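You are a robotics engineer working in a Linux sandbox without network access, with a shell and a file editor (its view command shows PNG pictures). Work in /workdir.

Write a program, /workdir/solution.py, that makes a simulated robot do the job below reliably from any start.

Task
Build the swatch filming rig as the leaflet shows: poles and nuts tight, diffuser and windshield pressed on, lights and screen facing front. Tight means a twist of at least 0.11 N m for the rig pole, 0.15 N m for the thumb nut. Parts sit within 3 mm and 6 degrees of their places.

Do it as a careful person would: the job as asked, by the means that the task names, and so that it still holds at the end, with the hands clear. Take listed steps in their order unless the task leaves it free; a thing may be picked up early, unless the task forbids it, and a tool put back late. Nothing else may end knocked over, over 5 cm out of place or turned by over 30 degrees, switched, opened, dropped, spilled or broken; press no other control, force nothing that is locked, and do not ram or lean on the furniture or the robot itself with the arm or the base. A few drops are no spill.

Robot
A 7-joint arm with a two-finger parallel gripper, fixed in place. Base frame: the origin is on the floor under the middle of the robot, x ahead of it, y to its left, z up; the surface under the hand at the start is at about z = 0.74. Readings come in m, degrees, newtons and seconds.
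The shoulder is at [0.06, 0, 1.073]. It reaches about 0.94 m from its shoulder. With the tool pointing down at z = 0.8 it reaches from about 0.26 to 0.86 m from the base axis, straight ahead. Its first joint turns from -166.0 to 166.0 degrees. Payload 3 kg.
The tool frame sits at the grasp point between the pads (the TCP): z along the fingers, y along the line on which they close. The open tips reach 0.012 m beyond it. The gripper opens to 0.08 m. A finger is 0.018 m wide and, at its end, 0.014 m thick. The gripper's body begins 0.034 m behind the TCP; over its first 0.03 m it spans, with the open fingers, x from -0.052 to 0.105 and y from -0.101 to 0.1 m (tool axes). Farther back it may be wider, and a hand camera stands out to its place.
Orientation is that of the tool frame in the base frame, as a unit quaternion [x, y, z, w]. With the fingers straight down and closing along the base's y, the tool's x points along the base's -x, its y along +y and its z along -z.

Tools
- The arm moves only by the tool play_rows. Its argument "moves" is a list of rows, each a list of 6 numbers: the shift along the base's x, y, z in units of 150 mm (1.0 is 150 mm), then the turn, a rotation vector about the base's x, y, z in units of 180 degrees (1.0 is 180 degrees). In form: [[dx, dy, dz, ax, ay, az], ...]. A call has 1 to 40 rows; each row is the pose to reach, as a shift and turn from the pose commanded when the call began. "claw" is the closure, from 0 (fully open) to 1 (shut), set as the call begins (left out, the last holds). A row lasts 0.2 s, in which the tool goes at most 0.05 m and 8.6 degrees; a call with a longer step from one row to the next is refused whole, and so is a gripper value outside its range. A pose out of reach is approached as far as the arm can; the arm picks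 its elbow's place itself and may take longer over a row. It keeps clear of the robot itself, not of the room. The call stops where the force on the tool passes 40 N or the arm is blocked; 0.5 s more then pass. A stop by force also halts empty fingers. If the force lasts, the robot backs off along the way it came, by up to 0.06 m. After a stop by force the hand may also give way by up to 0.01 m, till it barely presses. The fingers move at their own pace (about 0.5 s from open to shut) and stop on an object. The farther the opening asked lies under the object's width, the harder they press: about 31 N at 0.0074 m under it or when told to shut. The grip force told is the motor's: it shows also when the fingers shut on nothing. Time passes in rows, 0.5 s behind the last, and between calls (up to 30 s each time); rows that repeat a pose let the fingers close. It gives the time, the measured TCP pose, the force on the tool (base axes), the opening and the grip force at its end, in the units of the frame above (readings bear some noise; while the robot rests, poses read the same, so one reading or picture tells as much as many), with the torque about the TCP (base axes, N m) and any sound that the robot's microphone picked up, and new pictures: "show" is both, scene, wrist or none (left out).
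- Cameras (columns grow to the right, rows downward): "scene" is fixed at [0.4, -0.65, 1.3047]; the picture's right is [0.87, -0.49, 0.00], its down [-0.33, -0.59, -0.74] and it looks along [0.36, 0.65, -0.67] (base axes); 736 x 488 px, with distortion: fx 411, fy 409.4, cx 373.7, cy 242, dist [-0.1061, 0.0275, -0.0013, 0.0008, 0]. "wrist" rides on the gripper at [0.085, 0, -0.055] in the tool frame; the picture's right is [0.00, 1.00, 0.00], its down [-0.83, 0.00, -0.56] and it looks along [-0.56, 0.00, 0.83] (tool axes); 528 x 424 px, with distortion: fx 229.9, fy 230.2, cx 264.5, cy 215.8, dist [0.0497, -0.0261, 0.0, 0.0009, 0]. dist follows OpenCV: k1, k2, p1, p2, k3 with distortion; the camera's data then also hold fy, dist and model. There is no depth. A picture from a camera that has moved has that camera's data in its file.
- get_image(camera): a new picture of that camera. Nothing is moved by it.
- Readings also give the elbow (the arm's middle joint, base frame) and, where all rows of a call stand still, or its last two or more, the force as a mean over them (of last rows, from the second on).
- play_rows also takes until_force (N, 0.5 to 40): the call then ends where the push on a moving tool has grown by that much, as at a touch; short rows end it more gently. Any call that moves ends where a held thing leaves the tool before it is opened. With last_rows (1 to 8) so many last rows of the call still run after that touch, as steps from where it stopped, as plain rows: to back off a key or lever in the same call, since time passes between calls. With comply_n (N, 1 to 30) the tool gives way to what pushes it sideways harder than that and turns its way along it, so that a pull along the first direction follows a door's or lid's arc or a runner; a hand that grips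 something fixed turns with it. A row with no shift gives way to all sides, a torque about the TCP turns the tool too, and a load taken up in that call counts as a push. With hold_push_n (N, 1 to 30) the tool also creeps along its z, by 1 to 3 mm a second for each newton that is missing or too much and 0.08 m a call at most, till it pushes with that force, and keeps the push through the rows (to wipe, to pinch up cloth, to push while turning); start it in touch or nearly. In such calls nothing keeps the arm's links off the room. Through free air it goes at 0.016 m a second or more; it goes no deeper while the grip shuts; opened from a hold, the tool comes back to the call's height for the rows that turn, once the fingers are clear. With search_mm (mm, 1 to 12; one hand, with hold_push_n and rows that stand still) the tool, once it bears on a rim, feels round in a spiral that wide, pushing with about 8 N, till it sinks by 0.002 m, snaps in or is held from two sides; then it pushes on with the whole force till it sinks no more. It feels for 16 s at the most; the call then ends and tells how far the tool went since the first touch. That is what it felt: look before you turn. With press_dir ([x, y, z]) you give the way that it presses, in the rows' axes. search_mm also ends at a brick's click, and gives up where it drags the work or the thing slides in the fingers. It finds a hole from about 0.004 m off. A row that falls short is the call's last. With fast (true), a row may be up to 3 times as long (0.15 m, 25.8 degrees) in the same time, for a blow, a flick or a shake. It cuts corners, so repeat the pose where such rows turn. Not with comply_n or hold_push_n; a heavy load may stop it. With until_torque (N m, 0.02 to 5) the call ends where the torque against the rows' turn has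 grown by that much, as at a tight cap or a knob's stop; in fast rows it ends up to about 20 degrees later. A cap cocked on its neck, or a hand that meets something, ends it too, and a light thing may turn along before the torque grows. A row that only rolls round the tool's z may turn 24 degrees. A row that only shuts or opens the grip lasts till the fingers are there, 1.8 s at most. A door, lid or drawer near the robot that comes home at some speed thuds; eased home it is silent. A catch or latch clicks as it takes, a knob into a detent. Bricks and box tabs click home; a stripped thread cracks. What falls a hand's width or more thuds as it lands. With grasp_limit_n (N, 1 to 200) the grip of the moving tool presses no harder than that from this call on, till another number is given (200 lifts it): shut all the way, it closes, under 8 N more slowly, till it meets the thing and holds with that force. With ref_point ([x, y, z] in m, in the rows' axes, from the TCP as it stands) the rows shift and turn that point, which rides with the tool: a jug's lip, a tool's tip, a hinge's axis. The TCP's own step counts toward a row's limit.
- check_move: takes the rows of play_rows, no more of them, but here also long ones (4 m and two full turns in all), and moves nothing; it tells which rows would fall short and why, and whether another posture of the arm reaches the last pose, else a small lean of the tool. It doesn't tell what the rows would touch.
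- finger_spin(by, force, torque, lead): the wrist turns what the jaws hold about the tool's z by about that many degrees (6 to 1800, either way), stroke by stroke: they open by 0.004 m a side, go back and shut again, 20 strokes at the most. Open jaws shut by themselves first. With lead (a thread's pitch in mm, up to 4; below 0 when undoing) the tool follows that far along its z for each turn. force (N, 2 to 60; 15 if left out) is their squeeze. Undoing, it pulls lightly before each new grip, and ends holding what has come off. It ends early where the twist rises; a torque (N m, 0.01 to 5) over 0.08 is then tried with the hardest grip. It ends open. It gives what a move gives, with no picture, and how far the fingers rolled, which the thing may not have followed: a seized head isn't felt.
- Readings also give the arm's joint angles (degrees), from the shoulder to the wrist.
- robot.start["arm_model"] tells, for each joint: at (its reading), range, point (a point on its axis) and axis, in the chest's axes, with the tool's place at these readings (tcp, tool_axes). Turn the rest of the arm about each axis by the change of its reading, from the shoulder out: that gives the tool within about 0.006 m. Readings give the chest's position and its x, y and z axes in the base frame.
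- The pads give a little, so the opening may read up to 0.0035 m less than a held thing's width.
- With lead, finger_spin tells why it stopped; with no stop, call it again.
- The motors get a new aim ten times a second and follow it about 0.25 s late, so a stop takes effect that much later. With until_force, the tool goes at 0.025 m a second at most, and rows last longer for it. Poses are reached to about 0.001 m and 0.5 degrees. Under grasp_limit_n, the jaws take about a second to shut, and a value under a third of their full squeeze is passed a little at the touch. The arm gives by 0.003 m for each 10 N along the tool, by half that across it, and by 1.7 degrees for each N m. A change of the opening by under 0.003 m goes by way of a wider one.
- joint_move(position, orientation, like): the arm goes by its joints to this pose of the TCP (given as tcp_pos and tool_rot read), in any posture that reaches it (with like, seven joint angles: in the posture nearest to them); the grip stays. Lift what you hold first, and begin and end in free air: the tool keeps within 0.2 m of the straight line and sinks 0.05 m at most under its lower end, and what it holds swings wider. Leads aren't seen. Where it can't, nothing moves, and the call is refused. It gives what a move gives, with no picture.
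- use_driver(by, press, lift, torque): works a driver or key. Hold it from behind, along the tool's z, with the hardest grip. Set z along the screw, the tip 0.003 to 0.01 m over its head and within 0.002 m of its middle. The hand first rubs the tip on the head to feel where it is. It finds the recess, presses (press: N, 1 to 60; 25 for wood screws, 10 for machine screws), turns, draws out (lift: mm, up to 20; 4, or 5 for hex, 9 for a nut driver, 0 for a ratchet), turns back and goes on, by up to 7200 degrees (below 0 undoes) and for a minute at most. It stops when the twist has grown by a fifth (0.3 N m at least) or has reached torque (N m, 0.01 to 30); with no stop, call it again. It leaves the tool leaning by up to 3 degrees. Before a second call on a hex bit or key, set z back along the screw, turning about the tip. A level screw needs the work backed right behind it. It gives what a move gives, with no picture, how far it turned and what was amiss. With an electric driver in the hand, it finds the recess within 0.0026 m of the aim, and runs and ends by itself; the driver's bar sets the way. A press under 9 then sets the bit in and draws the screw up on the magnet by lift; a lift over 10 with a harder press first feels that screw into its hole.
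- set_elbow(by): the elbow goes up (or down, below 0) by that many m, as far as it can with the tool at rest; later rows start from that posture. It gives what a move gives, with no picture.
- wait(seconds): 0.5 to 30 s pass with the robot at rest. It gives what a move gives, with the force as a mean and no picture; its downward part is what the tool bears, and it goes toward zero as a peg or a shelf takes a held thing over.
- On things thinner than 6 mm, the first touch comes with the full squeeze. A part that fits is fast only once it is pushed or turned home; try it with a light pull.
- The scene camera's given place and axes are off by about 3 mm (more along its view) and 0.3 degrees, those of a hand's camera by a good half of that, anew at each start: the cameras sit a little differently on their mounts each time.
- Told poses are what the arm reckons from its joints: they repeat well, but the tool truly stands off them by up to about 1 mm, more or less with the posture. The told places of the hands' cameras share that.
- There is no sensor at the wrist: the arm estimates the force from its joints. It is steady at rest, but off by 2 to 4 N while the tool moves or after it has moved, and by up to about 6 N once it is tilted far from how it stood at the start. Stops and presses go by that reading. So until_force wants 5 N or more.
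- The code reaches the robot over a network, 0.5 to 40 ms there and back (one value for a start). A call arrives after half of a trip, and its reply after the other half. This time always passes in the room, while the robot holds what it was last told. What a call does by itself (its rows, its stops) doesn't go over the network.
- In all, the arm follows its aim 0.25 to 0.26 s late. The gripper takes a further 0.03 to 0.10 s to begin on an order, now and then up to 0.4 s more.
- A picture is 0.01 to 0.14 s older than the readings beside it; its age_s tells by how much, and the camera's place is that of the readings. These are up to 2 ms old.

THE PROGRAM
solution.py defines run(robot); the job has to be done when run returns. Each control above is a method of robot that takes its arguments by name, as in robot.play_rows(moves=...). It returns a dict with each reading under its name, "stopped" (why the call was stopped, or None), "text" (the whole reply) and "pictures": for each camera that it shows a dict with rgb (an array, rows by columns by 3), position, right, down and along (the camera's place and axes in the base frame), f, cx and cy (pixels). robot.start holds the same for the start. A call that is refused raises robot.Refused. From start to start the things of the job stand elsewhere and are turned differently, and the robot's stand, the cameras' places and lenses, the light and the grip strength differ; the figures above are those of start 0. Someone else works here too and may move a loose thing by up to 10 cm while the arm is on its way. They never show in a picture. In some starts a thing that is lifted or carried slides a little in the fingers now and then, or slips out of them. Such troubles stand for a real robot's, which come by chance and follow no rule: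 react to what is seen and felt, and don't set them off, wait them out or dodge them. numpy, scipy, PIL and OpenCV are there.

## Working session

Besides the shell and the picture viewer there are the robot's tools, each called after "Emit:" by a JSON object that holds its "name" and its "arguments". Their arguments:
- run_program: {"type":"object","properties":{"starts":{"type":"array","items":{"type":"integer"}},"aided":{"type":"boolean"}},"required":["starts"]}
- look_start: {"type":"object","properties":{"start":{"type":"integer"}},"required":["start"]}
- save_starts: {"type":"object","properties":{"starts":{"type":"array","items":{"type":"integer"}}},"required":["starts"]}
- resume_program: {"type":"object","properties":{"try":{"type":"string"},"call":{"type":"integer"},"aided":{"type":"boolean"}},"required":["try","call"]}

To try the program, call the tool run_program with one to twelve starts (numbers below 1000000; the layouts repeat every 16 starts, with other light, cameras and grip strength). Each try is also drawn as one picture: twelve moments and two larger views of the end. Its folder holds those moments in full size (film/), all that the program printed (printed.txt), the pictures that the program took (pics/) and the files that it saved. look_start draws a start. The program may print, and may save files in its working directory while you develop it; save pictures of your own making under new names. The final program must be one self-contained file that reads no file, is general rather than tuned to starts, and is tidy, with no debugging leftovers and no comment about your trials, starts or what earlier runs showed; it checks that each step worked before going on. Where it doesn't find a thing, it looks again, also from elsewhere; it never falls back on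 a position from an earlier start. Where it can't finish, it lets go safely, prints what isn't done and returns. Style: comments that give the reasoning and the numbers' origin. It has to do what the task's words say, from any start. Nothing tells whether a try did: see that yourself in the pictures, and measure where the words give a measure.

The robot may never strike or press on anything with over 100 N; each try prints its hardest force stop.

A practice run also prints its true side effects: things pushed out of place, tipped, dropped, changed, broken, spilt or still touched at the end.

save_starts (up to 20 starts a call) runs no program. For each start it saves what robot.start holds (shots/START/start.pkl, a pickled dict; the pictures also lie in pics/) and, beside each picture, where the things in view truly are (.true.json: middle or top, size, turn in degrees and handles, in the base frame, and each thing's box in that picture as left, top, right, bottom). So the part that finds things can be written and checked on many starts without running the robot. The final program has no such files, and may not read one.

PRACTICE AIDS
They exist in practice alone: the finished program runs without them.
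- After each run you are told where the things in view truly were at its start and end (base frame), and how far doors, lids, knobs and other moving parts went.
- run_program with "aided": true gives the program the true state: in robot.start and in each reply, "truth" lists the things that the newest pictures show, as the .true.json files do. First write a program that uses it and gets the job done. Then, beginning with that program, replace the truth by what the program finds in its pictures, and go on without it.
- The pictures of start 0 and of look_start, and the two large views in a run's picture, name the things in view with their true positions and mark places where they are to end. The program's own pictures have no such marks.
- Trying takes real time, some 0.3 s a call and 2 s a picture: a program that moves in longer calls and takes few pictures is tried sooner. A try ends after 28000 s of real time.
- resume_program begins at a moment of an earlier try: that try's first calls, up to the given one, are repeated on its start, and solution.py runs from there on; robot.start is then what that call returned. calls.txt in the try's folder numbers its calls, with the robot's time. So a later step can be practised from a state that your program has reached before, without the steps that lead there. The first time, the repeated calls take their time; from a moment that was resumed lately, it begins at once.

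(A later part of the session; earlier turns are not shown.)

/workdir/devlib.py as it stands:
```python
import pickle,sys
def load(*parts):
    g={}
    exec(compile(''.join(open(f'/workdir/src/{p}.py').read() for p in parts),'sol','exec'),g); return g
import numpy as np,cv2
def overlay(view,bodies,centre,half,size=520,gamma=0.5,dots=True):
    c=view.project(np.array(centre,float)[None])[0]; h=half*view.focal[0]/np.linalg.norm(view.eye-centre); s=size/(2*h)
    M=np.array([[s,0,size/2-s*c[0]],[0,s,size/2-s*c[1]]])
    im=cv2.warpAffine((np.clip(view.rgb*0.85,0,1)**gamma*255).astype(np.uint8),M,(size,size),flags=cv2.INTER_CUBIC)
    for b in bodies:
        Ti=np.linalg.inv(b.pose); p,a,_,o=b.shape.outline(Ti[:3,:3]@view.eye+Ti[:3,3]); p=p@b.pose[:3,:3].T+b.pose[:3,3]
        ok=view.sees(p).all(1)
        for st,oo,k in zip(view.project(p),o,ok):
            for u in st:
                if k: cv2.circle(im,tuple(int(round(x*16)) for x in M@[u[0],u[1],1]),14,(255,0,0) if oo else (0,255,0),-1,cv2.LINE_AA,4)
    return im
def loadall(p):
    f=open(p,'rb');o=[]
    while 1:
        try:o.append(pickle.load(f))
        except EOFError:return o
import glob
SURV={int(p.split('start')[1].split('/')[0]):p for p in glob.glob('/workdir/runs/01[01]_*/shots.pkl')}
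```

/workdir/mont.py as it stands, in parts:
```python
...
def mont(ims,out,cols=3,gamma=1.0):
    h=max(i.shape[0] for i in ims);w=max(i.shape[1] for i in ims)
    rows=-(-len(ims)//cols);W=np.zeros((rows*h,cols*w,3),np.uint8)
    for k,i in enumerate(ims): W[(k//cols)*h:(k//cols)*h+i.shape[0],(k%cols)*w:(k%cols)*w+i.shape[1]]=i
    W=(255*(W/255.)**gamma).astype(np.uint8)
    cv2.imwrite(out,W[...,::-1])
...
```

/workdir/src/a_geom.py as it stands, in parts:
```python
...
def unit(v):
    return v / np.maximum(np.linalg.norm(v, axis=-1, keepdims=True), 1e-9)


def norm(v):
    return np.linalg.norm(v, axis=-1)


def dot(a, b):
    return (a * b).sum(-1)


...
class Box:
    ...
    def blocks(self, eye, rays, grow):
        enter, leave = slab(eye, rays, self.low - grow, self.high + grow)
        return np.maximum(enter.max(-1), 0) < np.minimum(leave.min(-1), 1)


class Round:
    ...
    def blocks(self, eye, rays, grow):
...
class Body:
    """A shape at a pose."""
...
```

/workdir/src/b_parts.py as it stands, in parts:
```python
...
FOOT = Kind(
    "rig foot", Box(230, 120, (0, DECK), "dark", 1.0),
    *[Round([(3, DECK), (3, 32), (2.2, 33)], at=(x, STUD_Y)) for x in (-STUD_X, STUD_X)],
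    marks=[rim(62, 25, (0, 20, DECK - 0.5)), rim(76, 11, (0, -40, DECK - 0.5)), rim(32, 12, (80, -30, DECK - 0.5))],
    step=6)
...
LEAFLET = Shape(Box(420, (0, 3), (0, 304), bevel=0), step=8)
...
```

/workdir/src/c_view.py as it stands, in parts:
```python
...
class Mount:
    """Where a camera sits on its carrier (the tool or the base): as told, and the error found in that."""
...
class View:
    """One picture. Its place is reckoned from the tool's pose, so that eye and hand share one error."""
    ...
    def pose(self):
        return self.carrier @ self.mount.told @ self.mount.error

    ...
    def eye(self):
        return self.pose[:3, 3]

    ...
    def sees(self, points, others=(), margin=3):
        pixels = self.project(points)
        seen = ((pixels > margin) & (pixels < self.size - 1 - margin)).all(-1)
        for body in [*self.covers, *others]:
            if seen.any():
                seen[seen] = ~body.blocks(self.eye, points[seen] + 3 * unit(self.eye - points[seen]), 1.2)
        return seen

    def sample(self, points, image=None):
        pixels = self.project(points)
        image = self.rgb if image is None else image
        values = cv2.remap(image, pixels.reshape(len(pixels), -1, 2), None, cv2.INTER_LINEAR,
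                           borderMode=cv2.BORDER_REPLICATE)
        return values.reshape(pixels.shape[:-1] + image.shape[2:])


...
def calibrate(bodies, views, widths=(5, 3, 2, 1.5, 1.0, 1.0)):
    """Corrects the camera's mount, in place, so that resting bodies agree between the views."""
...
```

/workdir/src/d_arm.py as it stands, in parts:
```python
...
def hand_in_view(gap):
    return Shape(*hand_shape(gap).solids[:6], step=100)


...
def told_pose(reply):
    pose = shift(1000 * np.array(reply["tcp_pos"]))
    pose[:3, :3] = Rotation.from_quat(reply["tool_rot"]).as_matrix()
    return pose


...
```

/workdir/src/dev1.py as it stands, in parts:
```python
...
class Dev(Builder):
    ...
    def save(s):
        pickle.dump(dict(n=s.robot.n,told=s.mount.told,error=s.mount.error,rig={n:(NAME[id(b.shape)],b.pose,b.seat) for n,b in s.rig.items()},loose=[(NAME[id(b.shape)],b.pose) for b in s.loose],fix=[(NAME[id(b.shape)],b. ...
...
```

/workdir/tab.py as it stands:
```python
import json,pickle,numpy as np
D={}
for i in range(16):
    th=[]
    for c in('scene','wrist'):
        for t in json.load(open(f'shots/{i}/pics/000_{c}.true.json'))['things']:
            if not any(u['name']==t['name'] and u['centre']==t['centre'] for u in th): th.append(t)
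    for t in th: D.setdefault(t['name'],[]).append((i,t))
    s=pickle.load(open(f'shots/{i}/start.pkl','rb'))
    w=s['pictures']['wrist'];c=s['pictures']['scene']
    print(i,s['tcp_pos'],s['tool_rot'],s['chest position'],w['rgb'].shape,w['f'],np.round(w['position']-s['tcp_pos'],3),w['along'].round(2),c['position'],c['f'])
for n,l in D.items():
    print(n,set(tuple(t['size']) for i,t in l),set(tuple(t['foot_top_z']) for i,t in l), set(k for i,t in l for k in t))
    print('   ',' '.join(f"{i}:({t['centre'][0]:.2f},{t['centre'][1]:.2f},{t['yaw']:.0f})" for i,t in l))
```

View /workdir/pics/a.png

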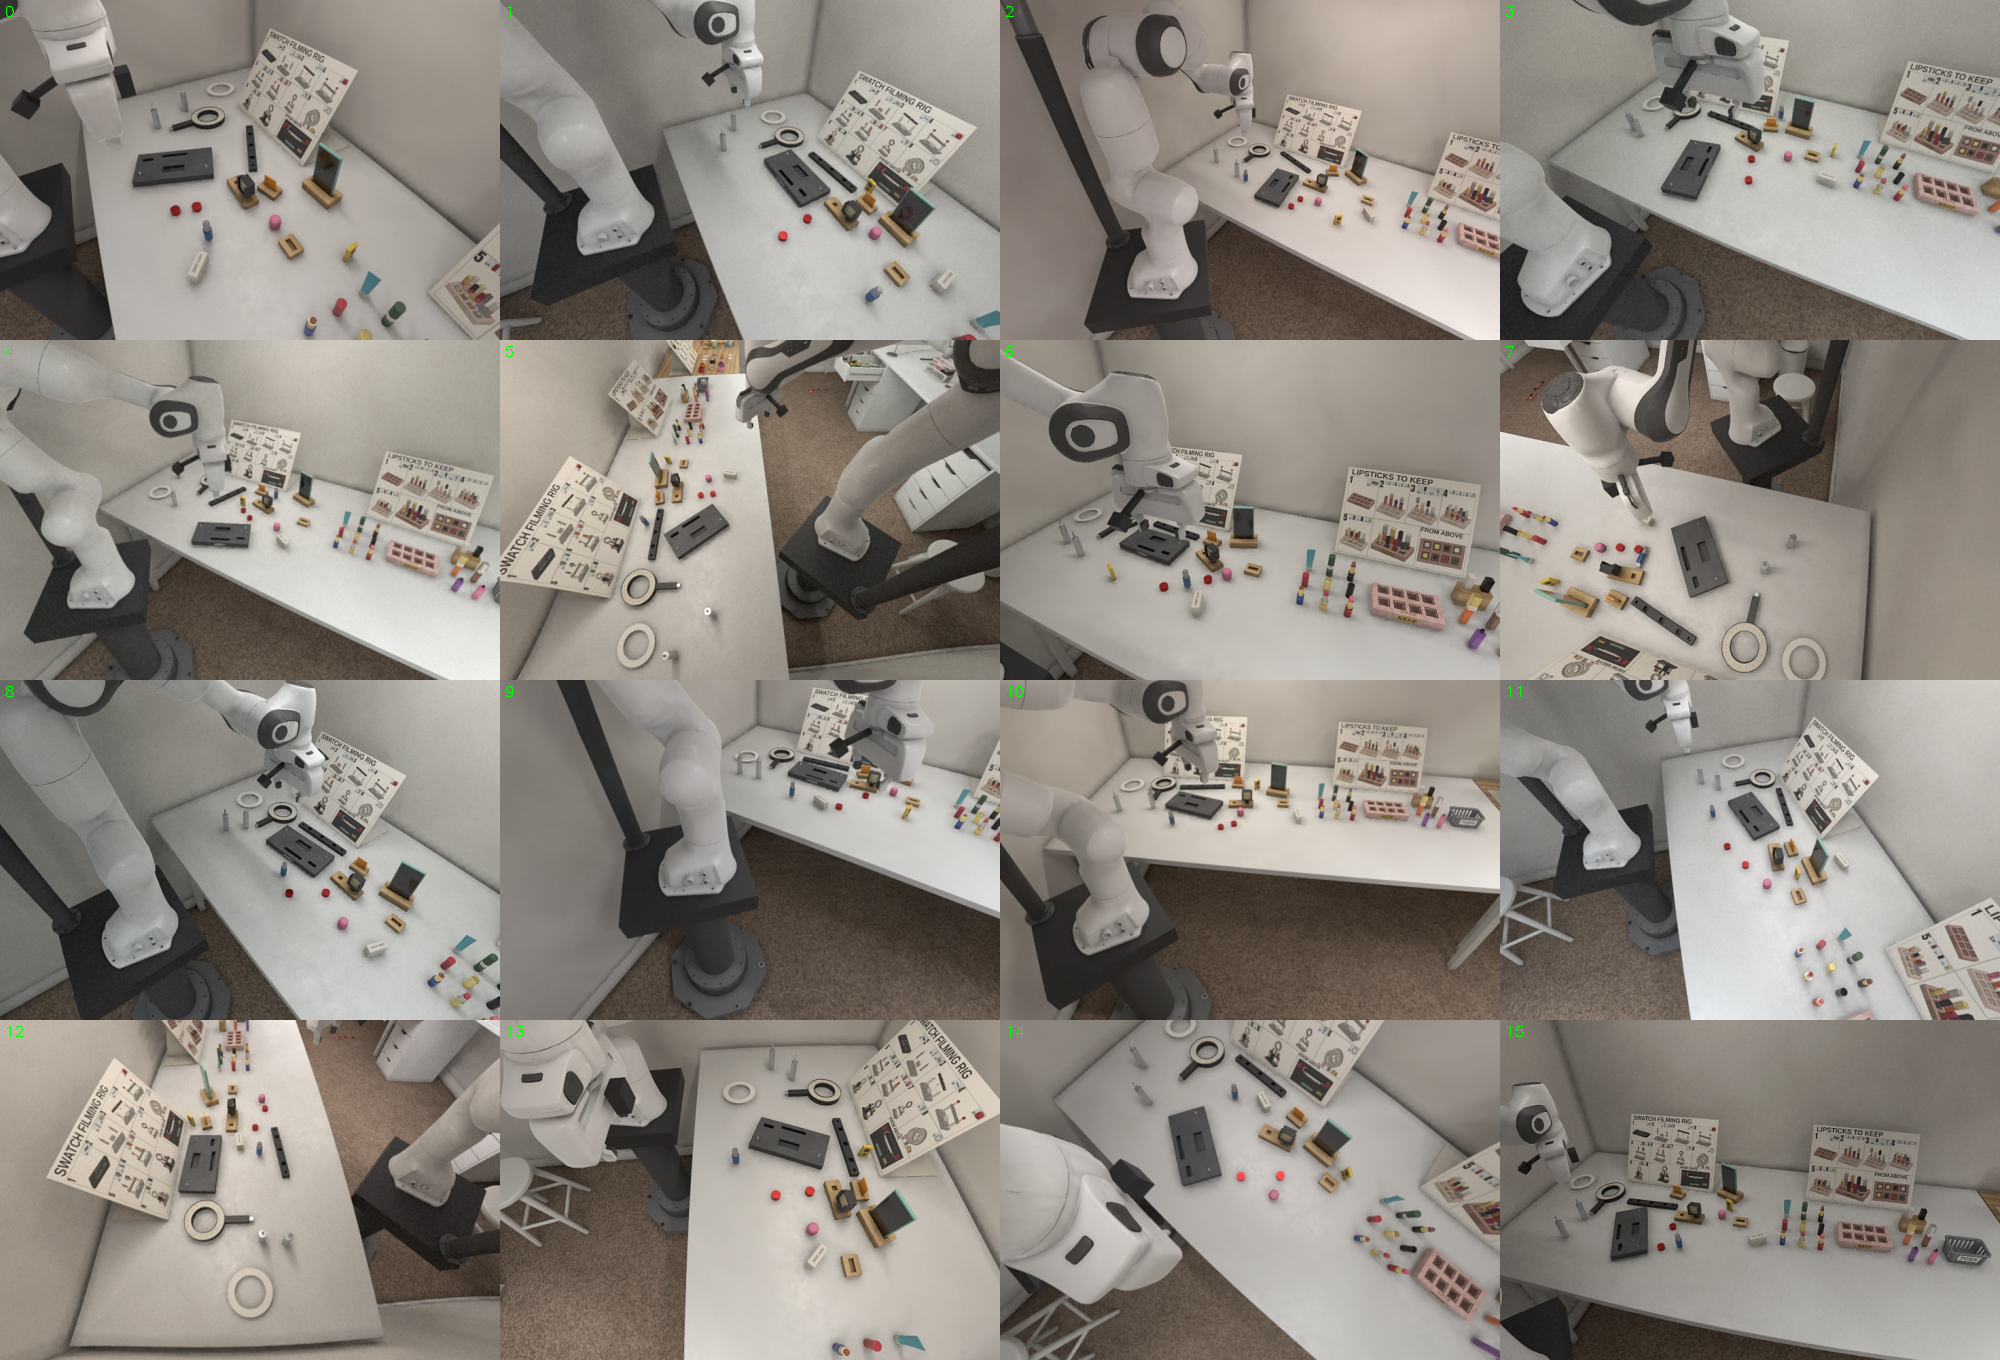

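```bash
cd /workdir; cat src/dev0.py; cat t6.py; cat t8.py | head -60; python3 - <<'E'
from devlib import *; from mont import mont,up
ims=[]
S=loadall(SURV[24])
for c in S[1:21]:
    im=cv2.resize(c['rgb'],(396,318),interpolation=cv2.INTER_AREA); cv2.putText(im,c['tag'],(4,16),0,0.5,(0,255,0)); ims.append(im)
mont(ims,'pics/a.png',5,0.9); print(S[3].keys())
E
```

```text
import pickle,time
np.set_printoptions(precision=2,suppress=True,linewidth=200)
def brief(r):
    skip=('joint angles','elbow','chest','joints allow','tool_rot')
    return ' | '.join(l for l in r['text'].split('\n') if not l.startswith(skip)).replace('wrist_force','F').replace('finger_gap','gap').replace('grip_force','gf').replace('tcp_pos','p')
SH={'rig foot':FOOT,'cross bar':BAR,'ring light':RING_LIGHT,'microphone':MICROPHONE,'fill light':FILL_LIGHT,'colour filter':FILTER,'shutter remote':REMOTE,'battery pack':BATTERY,'phone':PHONE,'rig pole':POLE,'thumb nut':NUT,'diffuser ring':DIFFUSER,'foam windshield':WINDSHIELD}
class Lab:
    def __init__(s,robot,mount=None):
        s.robot=robot; s.a=Arm(robot); s.mount=np.eye(4) if mount is None else mount; s.shots=[]; s.truth=robot.start.get('truth')
    def look(s,tag='',cam='wrist'):
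        r=s.robot.get_image(camera=cam); c=dict(r['pictures'][cam]); s.truth=r['truth']
        c.update(tag=tag,tcp=s.a.reply['tcp_pos'],rot=s.a.reply['tool_rot'],truth=r['truth'],gap=s.a.gap/1000); s.shots.append(c)
        pickle.dump(c,open('shots.pkl','ab'))
        return View(c,s.mount,[Body(hand_shape(round(s.a.gap)),s.a.pose)])
    def tell(s,*names):
        for t in s.truth:
            if t['name'] in names: print('   TRUE',{k:v for k,v in t.items() if k not in('size','box')})
    def body(s,name,i=0,truth=None):
        t=[t for t in (truth or s.truth) if t['name']==name][i]; sh=SH[name]
        return Body(sh,shift(1000*np.array(t['centre']))@turn(Z,t['yaw'])@shift(-sh.middle))
    def go(s,T,H=1000,**k):
        a=s.a; up=a.aim.copy(); up[2,3]=max(H,up[2,3]); T2=T.copy(); T2[2,3]=max(H,T[2,3])
        y0=bearing(-a.aim[:3,0]);y1=bearing(-T[:3,0]); b0=bearing(up[:3,3]);b1=bearing(T[:3,3])
        y0=b0+45+wrap(y0-b0-45);y1=b1+45+wrap(y1-b1-45)
        mid=shift((up[:3,3]+T2[:3,3])/2)@turn(Z,(y0+y1)/2)@DOWN
        if not a.play(line(a.aim,up)+line(up,mid)+line(mid,T2)+line(T2,T),**k): print('SHORT',a.text)
    def say(s,tag): print(tag,brief(s.a.reply))
    def measure(s,b,T,tag,slack=(3,3,.5,0,0,3),**k):
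        s.go(T@shift(-45,0,0),**k); v=[s.look(tag)]; s.a.move(T); v.append(s.look(tag)); print('fit',tag,fit(b,v,slack),b.sigma)
    def pick(s,b,G,gap,tag,up=50):
        s.measure(b,shift(0,0,up)@b.pose@G,tag,gap=80); a=s.a
        a.stay(gap=gap); T=b.pose@G; a.move(T,15); a.settle(T); s.look(tag+' at'); a.stay(gap=0); s.say('grip '+tag)
        s.H=inv(a.pose)@b.pose; s.look(tag+' shut'); a.move_by(Z*30,10); s.look(tag+' held')
    def over(s,goal,up,**k):
        T=shift(0,0,up)@goal@inv(s.H); s.go(shift(0,0,10)@T,**k); s.a.move(T,5); print('miss',*difference(s.a.pose,T)); s.a.settle(T); print('settled',*difference(s.a.pose,T))
    def rel(s,goal,tag):
        print(tag,'part-goal',*difference(goal,s.a.pose@s.H),brief(s.a.reply))
def toward(b,yaw,z): return turn(Z,yaw-bearing(b.pose[:3,0]))@shift(0,0,z)@DOWN
def fresh(L,name,i,T0,yaw=None):
    b=L.body(name,i,T0); L.go(shift(*(b.middle[:2]*0.93),900)@turn(Z,bearing(b.middle))@DOWN,H=950); L.a.stay(10); L.look('fresh')
    c=[L.body(name,k) for k in range(sum(t['name']==name for t in L.truth))]
    c=min(c,key=lambda c:norm(c.middle-b.middle)); print(name,'moved',c.middle-b.middle,time.ctime(),L.a.reply['t']); return c
from devlib import *; import time
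globals().update(load('a_geom','b_parts','c_view','d_arm','e_plan'))
np.set_printoptions(precision=2,suppress=True,linewidth=200)
K=Kinematics(pickle.load(open('shots/0/start.pkl','rb')))
W=pickle.load(open('worlds.pkl','rb'))
KINDS={k.name:k for k in globals().values() if isinstance(k,Kind)}
def world(i):
    B=[]
    for t in W[i]:
        T=shift(1000*np.array(t['centre']))@turn(Z,t['yaw'])
        if t['name'] in KINDS:
            k=KINDS[t['name']]
            if t['tilt']>45: T=shift(1000*np.array(t['centre']))@turn(Z,-127)@turn(Y,90)
            B.append(Body(k,T@shift(-k.middle)))
            if k.rests[0].holder: B.append(Body(k.rests[0].holder,B[-1].pose))
        if t['name']=='leaflet': T[2,3]=0; B.append(Body(LEAFLET,T@shift(0,-96.5,0)@LEANING))
        if t['name']=='remote rest': B.append(Body(REMOTE_HOLDER,T@shift(0,0,-4)))
    return B
def goals(f):
    bar=f@shift(0,30,99); ring=bar@shift(0,0,151)@turn(X,90)@shift(0,0,-9)
    return [(BATTERY,f@shift(0,20,10)),(POLE,f@shift(-95,30,24)),(POLE,f@shift(95,30,24)),(BAR,bar),(NUT,bar@shift(-95,0,16)),(NUT,bar@shift(95,0,16)),(FILL_LIGHT,bar@shift(60,0,4)),(MICROPHONE,bar@shift(-60,0,4)),(FILTER,bar@shift(60,-10.5,37)),(WINDSHIELD,bar@shift(-60,0,48)),(RING_LIGHT,ring),(DIFFUSER,ring@shift(0,0,18.5)),(REMOTE,f@shift(80,-30,10)),(PHONE,f@shift(0,-40,6))]

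W[1].append(dict(name='leaflet',centre=[.90,-.06,.873],yaw=-90)); W[4].append(dict(name='leaflet',centre=[.75,.62,.873],yaw=-45))
def borders(B):
    L=[b for b in B if b.shape is LEAFLET][0].pose; x=L[:3,0]; y=np.cross(Z,x)
    left=max(dot(b.middle,-x) for b in B)+110
    return [(-y,-(dot(L[:3,3],y)-510)),(y,dot(L[:3,3],y)+205),(-x,left)]
def nm(k): return k.name.split()[-1][:4] if k.name.split()[-1] not in('light','ring') else k.name[:4]
if __name__=='__main__':
  for i in map(int,sys.argv[2:]):
    B=world(i); f=[b for b in B if b.shape is FOOT][0].pose; done=[]; bo=borders(B)
    out=f'L{i}: '
    G=goals(f)
    if 'swap' in sys.argv[1]: G[-2:]=G[-1],G[-2]
    for k,g in G:
        p=[b for b in B if b.shape is k and b not in done][0]; t=time.time()
        R=Room(K,[b for b in B if b is not p],bo)
        while nm(k) in sys.argv[1] or 'all' in sys.argv[1]:
            tr=plan_transfer(R,R,p,g,k in(POLE,NUT))
            a=R.grasp_costs(k,p.pose,True)[0].min() if tr.cost>4 else 0; c=R.grasp_costs(k,g,False,k in(POLE,NUT))[0].min() if tr.cost>4 else 0
            out+=f"{nm(k)} {tr.cost:.1f}/{angle((p.pose@tr.grasp)[:3,2],-Z):.0f}°/w{tr.width:.0f}"+(f"[{a:.1f}+{c:.1f}]" if tr.cost>4 else '')+f" {time.time()-t:.0f}s"
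            if tr.target is None: out+='; '; break
            p.pose=tr.target; out+=f' -> {p.middle[:2].round()} '
        p.pose=g; done.append(p)
    print(out,flush=True)
from devlib import *
globals().update(load('a_geom','b_parts','c_view','d_arm','e_plan'))
np.set_printoptions(precision=2,suppress=True,linewidth=200)
for st in sorted(SURV):
  S=[c for c in loadall(SURV[st]) if c['tag'] in('high','low')]
  t=[t for c in S for t in c['truth'] if t['name']=='rig foot'][-1]
  out=[st]
  for mode in(0,1):
    m=np.eye(4); V=[]; off=[]
    for c in S:
        T=told_pose(dict(tcp_pos=c['tcp'],tool_rot=c['rot'])); v=View(c,m,[Body(Shape(*hand_shape(80).solids[:6],step=100),T)]); off.append(v.eye-carry(T,(85,0,-55)))
        if mode: v.told[:3,3]=carry(T,(85,0,-55))
        V.append(v)
    f=Body(FOOT,shift(1000*np.array(t['centre']))@turn(Z,t['yaw'])@shift(-FOOT.middle)); f.pose[2,3]=740; p0=f.pose.copy()
    calibrate([f],V)
    d=np.array([fit(Body(FOOT,f.pose),[v],(2,2,0,0,0,0),widths=(1.5,1,1))[:2] for v,c in zip(V,S) if c['tag']=='low'])
    out+=['|',m[:3,3],(f.pose-p0)[:3,3],'res %.2f'%np.sqrt((d**2).mean())]
  print(*out,'off',np.mean(off,0),np.std(off,0))
dict_keys(['position', 'right', 'down', 'along', 'f', 'cx', 'cy', 'fy', 'dist', 'model', 'age_s', 'rgb', 'tag', 'tcp', 'rot', 'truth', 'gap'])
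```

View /workdir/pics/a.png

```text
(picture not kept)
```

```bash
cd /workdir; cat t7.py | head -60; cat t9.py | head -30; cat src/base0.py | head -5; python3 tab.py | head -45 | cut -c1-220
```

```text
from t6 import *
def setup(i,kind,stage):
    B=world(i); f=[b for b in B if b.shape is FOOT][0].pose; done=[]; bo=borders(B)
    for k,g in goals(f)[:stage]:
        p=[b for b in B if b.shape is k and b not in done][0]; p.pose=g; done.append(p)
    p=[b for b in B if b.shape is kind and b not in done][0]; return p,Room(K,[b for b in B if b is not p],bo)
def probe(i,kind,stage,rolls=(0,),yaws=(0,)):
    p,R=setup(i,kind,stage); G=grasps_of(kind)
    res=[]
    for w in [min(G.width)]:
      for ro in rolls:
       for ya in yaws:
        P=p.pose@turn(Z,ya)@G.poses[G.width==w]@turn(X,ro); P=P[(P[:,2,2]<-.3)]
        g,h=R.box_gaps(P,hand_shape(opening(w+25*abs(np.sin(np.radians(ya)))))); ok=(h[:,:4].min(1)>1.2)&(h[:,4:].min(1)>4); P=P[ok]; g=g[ok]
        if not len(P): continue
        q,e=K.inverse(P); ok=e>.2; P,q,e,g=P[ok],q[ok],e[ok],g[ok]
        if not len(P): continue
        c,r=K.balls(q); g=np.hstack([g,np.minimum(KDTree(R.points).query(c)[0],c[...,2]-TABLE)-r]); k=g.min(1).argmax()
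        res.append((g[k].min(),f'roll{ro} yaw{ya}: {g[k].min():.0f} by {g[k].argmin()} tilt {angle(P[k,:3,2],-Z):.0f} e{e[k]:.1f}'))
    print(i,stage,[r[1] for r in sorted(res)[::-1][:4]])
if __name__=='__main__':
  for i in(1,5,7,8,12,14):
    for st in(0,10,12): probe(i,REMOTE,st,(0,),(-60,-40,-20,0,20,40,60))
import sys,time; sys.argv=['x']
exec(open('/workdir/t6.py').read().replace("__name__=='__main__'","0"))
st=pickle.load(open('shots/0/start.pkl','rb')); T=told_pose(st); m=Mount(st['pictures']['wrist'],T)
B=world(2); R=Room(K,B,borders(B))
for b in B[:8]:
    T=shift(b.middle+40*Z)@turn(Z,bearing(b.middle))@DOWN
    v=View(st['pictures']['wrist'],m,T,[Body(hand_in_view(34),T)]); t=time.time()
    P,q=R.viewpoint(thinned(b.points,b.shape.radius/2),[v],34,[o for o in B if o is not b]); e=carry(P,(85,0,-55))-b.middle
    print(getattr(b.shape,'name',''),norm(e).round(),angle(e,Z).round(),wrap(bearing(-e)-bearing(b.middle)).round(),q.round(),round(time.time()-t,1))
B=world(3); R=Room(K,B,borders(B)); f=B[0].pose; print(B[0].shape.name)
g=f@STEPS[1].seat; P=g@POLE.alike@shift(0,0,69)@DOWN; print(g[:3,3]); q,e=K.inverse(P); print(e,q[e.argmax()])
import numpy as np, cv2, pickle, os, time
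from scipy.spatial.transform import Rotation as Rot

CAM_T=np.array([0.085,0,-0.055])
class Arm:
0 [0.3718, -0.2228, 1.0657] [0.0, 1.0, 0.0, 0.0] [-0.0, -0.0001, 1.0731] (424, 528, 3) 229.9 [-0.085 -0.001  0.055] [ 0.56 -0.   -0.83] [ 0.4    -0.65    1.3047] 411.0
1 [0.4773, 0.0884, 0.9953] [0.0, 1.0, 0.0, 0.0] [-0.0002, 0.0001, 1.0732] (424, 528, 3) 229.9 [-0.086 -0.001  0.055] [ 0.56 -0.   -0.83] [ 0.22   -0.5     1.3046] 329.5
2 [0.3528, 0.4045, 1.0279] [0.0, 1.0, 0.0, -0.001] [0.0, 0.0001, 1.0732] (424, 528, 3) 229.9 [-0.084  0.001  0.055] [ 0.56 -0.   -0.83] [ 0.22   -0.5     1.4647] 364.0
3 [0.3539, -0.2855, 1.0705] [-0.001, 1.0, 0.0, -0.001] [0.0001, -0.0, 1.073] (424, 528, 3) 229.9 [-0.085 -0.001  0.055] [ 0.56  0.   -0.83] [ 0.05   -0.5     1.3047] 322.0
4 [0.4476, 0.0038, 1.076] [0.0, 1.0, 0.001, -0.001] [-0.0, 0.0, 1.0731] (424, 528, 3) 229.9 [-0.086 -0.001  0.054] [ 0.56 -0.   -0.83] [ 0.4    -0.65    1.4651] 379.6
5 [0.4622, -0.0017, 1.0444] [0.0, 1.0, 0.0, -0.001] [-0.0, 0.0001, 1.0731] (424, 528, 3) 229.9 [-0.085  0.001  0.055] [ 0.56  0.   -0.83] [0.05   0.5    1.4652] 297.6
6 [0.4012, -0.319, 1.0188] [0.0, 1.0, 0.0, 0.0] [-0.0001, -0.0001, 1.073] (424, 528, 3) 229.9 [-0.085  0.001  0.055] [ 0.56 -0.   -0.83] [ 0.05   -0.65    1.3046] 380.6
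7 [0.4926, 0.2584, 0.9877] [0.0, 1.0, 0.0, 0.0] [-0.0001, -0.0, 1.0731] (424, 528, 3) 229.9 [-0.085 -0.001  0.055] [ 0.56  0.   -0.83] [0.4    0.65   1.4647] 346.5
8 [0.5388, -0.0229, 1.0215] [-0.001, 1.0, 0.0, 0.0] [-0.0001, -0.0001, 1.0731] (424, 528, 3) 229.9 [-0.086 -0.001  0.054] [ 0.56  0.   -0.83] [ 0.05   -0.5     1.4646] 403.1
9 [0.4254, -0.0882, 1.0316] [0.0, 1.0, 0.0, 0.0] [0.0, -0.0002, 1.0731] (424, 528, 3) 229.9 [-0.086 -0.     0.055] [ 0.56 -0.   -0.83] [ 0.05   -0.5     1.3047] 374.8
10 [0.3788, 0.0388, 1.0851] [0.0, 1.0, 0.0, 0.0] [0.0, 0.0, 1.073] (424, 528, 3) 229.9 [-0.086 -0.     0.055] [ 0.56  0.   -0.83] [ 0.05   -0.65    1.4646] 431.8
11 [0.3928, 0.1187, 1.0489] [0.001, 1.0, 0.0, 0.0] [-0.0, -0.0001, 1.073] (424, 528, 3) 229.9 [-0.084 -0.001  0.055] [ 0.56  0.   -0.83] [ 0.4    -0.65    1.4647] 343.3
12 [0.5132, 0.0198, 1.0328] [0.0, 1.0, 0.0, 0.0] [0.0002, -0.0002, 1.0732] (424, 528, 3) 229.9 [-0.086  0.     0.054] [ 0.56  0.   -0.83] [0.22   0.65   1.3051] 283.9
13 [0.1865, -0.3847, 1.0324] [-0.001, 1.0, 0.0, 0.0] [0.0002, 0.0001, 1.0731] (424, 528, 3) 229.9 [-0.084  0.001  0.055] [ 0.56  0.   -0.83] [ 0.4    -0.65    1.3046] 331.4
14 [0.3022, -0.3578, 1.0328] [0.0, 1.0, 0.0, 0.0] [0.0, -0.0001, 1.073] (424, 528, 3) 229.9 [-0.084 -0.001  0.055] [ 0.56 -0.   -0.83] [ 0.4    -0.5     1.3047] 284.1
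15 [0.3071, 0.41, 1.0039] [0.0, 1.0, 0.0, 0.0] [0.0, -0.0001, 1.0731] (424, 528, 3) 229.9 [-0.084 -0.     0.055] [ 0.56  0.   -0.83] [ 0.4    -0.5     1.4647] 415.1
rig foot {(0.23, 0.12, 0.033)} {(0.74, 0.773)} {'size', 'foot_top_z', 'tilt', 'box', 'yaw', 'centre', 'name'}
    0:(0.48,0.00,160) 1:(0.60,-0.08,-89) 2:(0.50,0.35,49) 3:(0.43,-0.12,9) 4:(0.47,0.15,-19) 5:(0.46,0.37,80) 6:(0.63,-0.06,-93) 7:(0.45,0.38,82) 8:(0.61,-0.04,-84) 9:(0.58,0.38,-48) 10:(0.51,0.38,120) 11:(0.59,0.00,-77)
cross bar {(0.22, 0.026, 0.016)} {(0.74, 0.756)} {'size', 'foot_top_z', 'tilt', 'box', 'yaw', 'centre', 'name'}
    0:(0.73,-0.02,-115) 1:(0.73,-0.12,-86) 2:(0.65,0.53,113) 3:(0.70,-0.12,-97) 4:(0.54,0.43,-154) 5:(0.57,0.49,-44) 6:(0.74,-0.07,-96) 7:(0.62,0.50,-59) 8:(0.73,-0.04,94) 9:(0.67,0.47,-42) 10:(0.62,0.49,-37) 11:(0.74,0.
ring light {(0.124, 0.209, 0.019)} {(0.74, 0.759)} {'size', 'foot_top_z', 'tilt', 'box', 'yaw', 'centre', 'name'}
    0:(0.63,0.20,-91) 1:(0.67,0.12,-90) 2:(0.46,0.65,-48) 3:(0.66,0.10,-92) 4:(0.46,0.56,-37) 5:(0.41,0.62,-45) 6:(0.69,0.18,-94) 7:(0.42,0.64,-45) 8:(0.67,0.17,-90) 9:(0.47,0.57,-40) 10:(0.45,0.61,-45) 11:(0.67,0.21,-90
microphone {(0.021, 0.021, 0.068)} {(0.74, 0.808), (0.736, 0.765)} {'size', 'foot_top_z', 'tilt', 'box', 'yaw', 'centre', 'name'}
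    0:(0.48,-0.27,20) 1:(0.53,-0.49,-82) 2:(0.37,0.42,117) 3:(0.81,-0.31,-13) 4:(0.77,0.35,130) 5:(0.64,0.49,98) 6:(0.50,-0.28,-3) 7:(0.61,0.29,-46) 8:(0.49,-0.09,-40) 9:(0.41,0.27,116) 10:(0.38,0.32,-62) 11:(0.44,0.05,1
fill light {(0.046, 0.03, 0.07)} {(0.746, 0.816)} {'size', 'foot_top_z', 'tilt', 'box', 'yaw', 'centre', 'name'}
    0:(0.62,-0.21,-90) 1:(0.63,-0.30,-90) 2:(0.69,0.30,-46) 3:(0.61,-0.27,-106) 4:(0.70,0.27,-62) 5:(0.69,0.29,-41) 6:(0.62,-0.30,-120) 7:(0.69,0.30,-40) 8:(0.63,-0.28,-92) 9:(0.75,0.24,-38) 10:(0.70,0.24,-38) 11:(0.61,-
colour filter {(0.038, 0.003, 0.05)} {(0.744, 0.794)} {'size', 'foot_top_z', 'tilt', 'box', 'yaw', 'centre', 'name'}
    0:(0.69,-0.21,-71) 1:(0.73,-0.29,-88) 2:(0.80,0.40,-16) 3:(0.73,-0.30,-75) 4:(0.72,0.42,-50) 5:(0.71,0.38,-33) 6:(0.72,-0.24,-97) 7:(0.72,0.38,-52) 8:(0.72,-0.23,-84) 9:(0.79,0.33,-21) 10:(0.77,0.40,-45) 11:(0.69,-0.
shutter remote {(0.03, 0.01, 0.05)} {(0.74, 0.79)} {'size', 'foot_top_z', 'tilt', 'box', 'yaw', 'centre', 'name'}
    0:(0.73,-0.47,7) 1:(0.78,-0.25,83) 2:(0.67,0.09,-7) 3:(0.68,-0.55,-6) 4:(0.60,0.34,-56) 5:(0.86,0.22,-151) 6:(0.45,-0.04,-118) 7:(0.89,0.23,178) 8:(0.83,-0.36,111) 9:(0.77,0.04,-163) 10:(0.82,0.32,-4) 11:(0.66,-0.31,
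battery pack {(0.06, 0.023, 0.034)} {(0.74, 0.774)} {'size', 'foot_top_z', 'tilt', 'box', 'yaw', 'centre', 'name'}
    0:(0.43,-0.34,45) 1:(0.72,-0.56,-176) 2:(0.82,0.10,-94) 3:(0.55,-0.55,-92) 4:(0.70,0.04,-75) 5:(0.56,0.08,30) 6:(0.45,-0.34,21) 7:(0.56,0.18,-55) 8:(0.52,-0.45,157) 9:(0.50,0.19,-75) 10:(0.81,0.03,57) 11:(0.84,-0.31,
phone {(0.074, 0.009, 0.146)} {(0.746, 0.892)} {'size', 'foot_top_z', 'tilt', 'box', 'yaw', 'centre', 'name'}
    0:(0.80,-0.29,-84) 1:(0.75,-0.40,-89) 2:(0.90,0.34,-77) 3:(0.75,-0.41,-92) 4:(0.90,0.30,-67) 5:(0.79,0.31,-38) 6:(0.77,-0.35,-71) 7:(0.83,0.33,-49) 8:(0.72,-0.38,-79) 9:(0.93,0.27,-54) 10:(0.87,0.23,-57) 11:(0.73,-0.
rig pole {(0.022, 0.022, 0.099)} {(0.74, 0.839)} {'size', 'foot_top_z', 'tilt', 'box', 'yaw', 'centre', 'name'}
    0:(0.49,0.24,-57) 0:(0.62,0.30,-93) 1:(0.43,0.17,-68) 1:(0.52,0.27,-66) 2:(0.33,0.47,-6) 2:(0.24,0.62,-24) 3:(0.51,0.23,-59) 3:(0.49,0.17,-129) 4:(0.28,0.43,-30) 4:(0.30,0.69,-76) 5:(0.20,0.53,-81) 5:(0.20,0.69,-66) 
thumb nut {(0.026, 0.026, 0.015)} {(0.74, 0.755)} {'size', 'foot_top_z', 'tilt', 'box', 'yaw', 'centre', 'name'}
    0:(0.49,-0.17,-83) 0:(0.44,-0.16,-66) 1:(0.44,-0.26,-107) 1:(0.53,-0.24,-77) 2:(0.58,0.25,-70) 2:(0.52,0.21,-33) 3:(0.54,-0.29,-106) 3:(0.45,-0.32,-90) 4:(0.59,0.29,-68) 4:(0.61,0.23,92) 5:(0.58,0.25,-32) 5:(0.55,0.2
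diffuser ring {(0.118, 0.118, 0.011)} {(0.74, 0.751)} {'size', 'foot_top_z', 'tilt', 'box', 'yaw', 'centre', 'name'}
    0:(0.80,0.38,-57) 1:(0.73,0.28,23) 2:(0.38,0.81,-110) 3:(0.69,0.27,17) 4:(0.20,0.56,-162) 5:(0.30,0.76,-136) 6:(0.70,0.38,-42) 7:(0.33,0.79,-7) 8:(0.65,0.33,-87) 9:(0.33,0.64,45) 10:(0.35,0.74,-26) 11:(0.61,0.40,64) 
foam windshield {(0.028, 0.028, 0.035)} {(0.74, 0.775)} {'size', 'foot_top_z', 'tilt', 'box', 'yaw', 'centre', 'name'}
    0:(0.64,-0.32,-106) 1:(0.67,-0.38,-133) 2:(0.64,0.21,-18) 3:(0.59,-0.41,-80) 4:(0.70,0.14,107) 5:(0.62,0.16,-38) 6:(0.58,-0.37,-1) 7:(0.72,0.20,-46) 8:(0.51,-0.34,69) 9:(0.82,0.18,-87) 10:(0.64,0.20,-52) 11:(0.55,-0.
parts block {(0.11, 0.044, 0.018)} {(0.74, 0.758)} {'size', 'foot_top_z', 'tilt', 'box', 'yaw', 'centre', 'name'}
    0:(0.62,-0.18,-90) 2:(0.68,0.32,-46) 3:(0.62,-0.25,-106) 6:(0.63,-0.28,-120) 7:(0.67,0.32,-40) 8:(0.63,-0.25,-92) 12:(0.69,0.28,-47) 14:(0.64,-0.38,-77) 15:(0.65,0.31,-45)
```

```bash
cd /workdir; cat > u0.py <<'E'
from devlib import *; import time,os
from mont import mont,up
PARTS=['a_geom','b_parts','c_view','d_arm','e_plan']+(['f_find'] if os.path.exists('src/f_find.py') else [])
G=load(*PARTS); globals().update(G)
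np.set_printoptions(precision=2,suppress=True,linewidth=200)
KINDS={k.name:k for k in G.values() if isinstance(k,Kind)}
SHAPES={n:k for n,k in G.items() if isinstance(k,Shape) and n.isupper()}
NAME={id(k):n for n,k in SHAPES.items()}
W2=pickle.load(open('worlds2.pkl','rb'))
def world(i): return [Body(SHAPES[n],p) for n,p in W2[i%16][0]]
def survey(st,cal=True):
    S=loadall(SURV[st]); V=[]; m=None
    for c in S:
        if c['tag']=='scene': v=View(c,Mount(c,np.eye(4)),np.eye(4))
        else:
            T=told_pose(dict(tcp_pos=c['tcp'],tool_rot=c['rot'])); m=m or Mount(c,T); v=View(c,m,T,[Body(hand_in_view(80),T)])
        v.tag=c['tag']; v.truth=c['truth']; V.append(v)
    if cal:
        p=f'/tmp/mount{st}.npy'
        if os.path.exists(p): m.error[:]=np.load(p)
        else: calibrate([b for b in world(st) if b.shape is FOOT],[v for v in V if v.tag in('high','low')]); np.save(p,m.error)
    return V
E
cat > u1.py <<'E'
from u0 import *
from collections import defaultdict
D=defaultdict(list)
for st in sorted(SURV):
    V=survey(st); B=world(st)
    for v in V[1:]:
        for b in B:
            if b.shape is LEAFLET: continue
            p=b.points; n=b.shape.normals@b.pose[:3,:3].T; s=unit(v.eye-p)
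            ok=(dot(n,s)>0.35)&v.sees(p,B)
            # away from silhouette
            for d in (X,-X,Y,-Y,Z,-Z):
                q=p+3*unit(np.cross(d,s))-8*s; ok&=b.blocks(v.eye,q,0)
            for pa in set(b.shape.paints):
                k=ok&(b.shape.paints==pa)
                if k.sum()>5 and norm(v.eye-b.middle)<600: D[NAME[id(b.shape)],pa].append(np.median(v.sample(p[k]),0))
        bo=W2[st%16][1]; P=np.c_[np.random.uniform(0,1000,400),np.random.uniform(-600,900,400),np.full(400,740)]
        ok=v.sees(P,B)&np.all([P@n<o-30 for n,o in bo],0)&(norm(P-v.eye)<600)
        if ok.any(): D['table',''].extend(v.sample(P[ok])[:10])
for k,c in sorted(D.items()):
    c=np.array(c)+0.03; f=np.c_[np.log(c.mean(1)),np.log(c[:,0]/c[:,1]),np.log(c[:,1]/c[:,2])]
    print('%-28s'%' '.join(k),len(c),np.median(c,0)-.03,*np.percentile(f,[2,50,98],0).T if 0 else np.percentile(f,[2,50,98],axis=0).T)
E
python3 u1.py
```

```text
BAR dark                     327 [0.23 0.23 0.23] [-1.67 -1.34 -0.99] [-0.01  0.01  0.03] [-0.04 -0.01  0.02]
BATTERY white                209 [0.68 0.66 0.61] [-0.62 -0.39  0.04] [0.01 0.03 0.05] [0.04 0.06 0.08]
DIFFUSER white               135 [0.93 0.91 0.88] [-0.61 -0.06  0.07] [0.   0.01 0.02] [0.01 0.03 0.05]
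FILL_LIGHT                   60 [0.07 0.06 0.04] [-2.81 -2.45 -1.78] [0.08 0.23 0.36] [0.07 0.26 0.51]
FILL_LIGHT dark              247 [0.26 0.25 0.25] [-1.87 -1.27 -1.06] [-0.    0.02  0.1 ] [-0.02  0.03  0.19]
FILTER orange                185 [0.63 0.36 0.13] [-1.17 -0.92 -0.44] [0.43 0.52 0.57] [0.64 0.89 1.22]
FILTER_HOLDER wood           237 [0.65 0.52 0.36] [-1.07 -0.62 -0.29] [0.14 0.21 0.26] [0.26 0.34 0.4 ]
FOOT dark                    354 [0.35 0.35 0.36] [-1.31 -0.95 -0.78] [-0.01  0.    0.02] [-0.05 -0.02 -0.01]
MICROPHONE                   11 [0.55 0.55 0.54] [-0.77 -0.55 -0.3 ] [-0.01  0.01  0.02] [-0.03 -0.    0.02]
MICROPHONE blue              196 [0.21 0.31 0.46] [-1.24 -1.03 -0.9 ] [-0.43 -0.36 -0.26] [-0.4  -0.36 -0.28]
MICROPHONE metal             194 [0.48 0.48 0.5 ] [-0.85 -0.66 -0.26] [-0.04 -0.01  0.03] [-0.1  -0.03  0.01]
NUT red                      483 [0.83 0.18 0.18] [-1.24 -0.85 -0.31] [1.09 1.39 1.51] [-0.02  0.02  0.07]
PARTS_BLOCK wood             286 [0.6  0.48 0.34] [-1.01 -0.69 -0.24] [0.17 0.21 0.24] [0.26 0.33 0.37]
PHONE phone                  181 [0.24 0.24 0.23] [-1.71 -1.33 -0.69] [-0.31  0.01  0.22] [-0.01  0.02  0.39]
PHONE_STAND wood             172 [0.66 0.53 0.36] [-0.91 -0.6  -0.38] [0.18 0.21 0.24] [0.3  0.35 0.39]
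POLE                         1 [0.81 0.81 0.82] [-0.17 -0.17 -0.17] [0.01 0.01 0.01] [-0.01 -0.01 -0.01]
POLE metal                   337 [0.56 0.57 0.58] [-0.73 -0.51  0.34] [-0.04 -0.02 -0.  ] [-0.05 -0.02 -0.  ]
REMOTE yellow                180 [0.62 0.5  0.22] [-1.01 -0.74 -0.23] [0.14 0.19 0.23] [0.49 0.76 1.01]
REMOTE_HOLDER wood           111 [0.71 0.58 0.41] [-0.87 -0.51 -0.39] [0.11 0.2  0.24] [0.23 0.33 0.37]
RING_LIGHT                   182 [0.6  0.59 0.59] [-0.73 -0.47  0.11] [-0.01  0.01  0.02] [-0.02  0.    0.03]
RING_LIGHT cream             230 [0.92 0.89 0.81] [-0.33 -0.1   0.02] [0.02 0.04 0.06] [0.04 0.08 0.13]
RING_LIGHT dark              246 [0.18 0.18 0.18] [-1.82 -1.56 -1.07] [-0.    0.02  0.04] [-0.03  0.01  0.08]
WINDSHIELD pink              194 [0.54 0.29 0.37] [-0.99 -0.84 -0.67] [0.53 0.6  0.63] [-0.26 -0.24 -0.2 ]
table                        3890 [0.93 0.93 0.93] [-0.48 -0.04  0.13] [-0.02  0.    0.02] [-0.02  0.    0.03]
```

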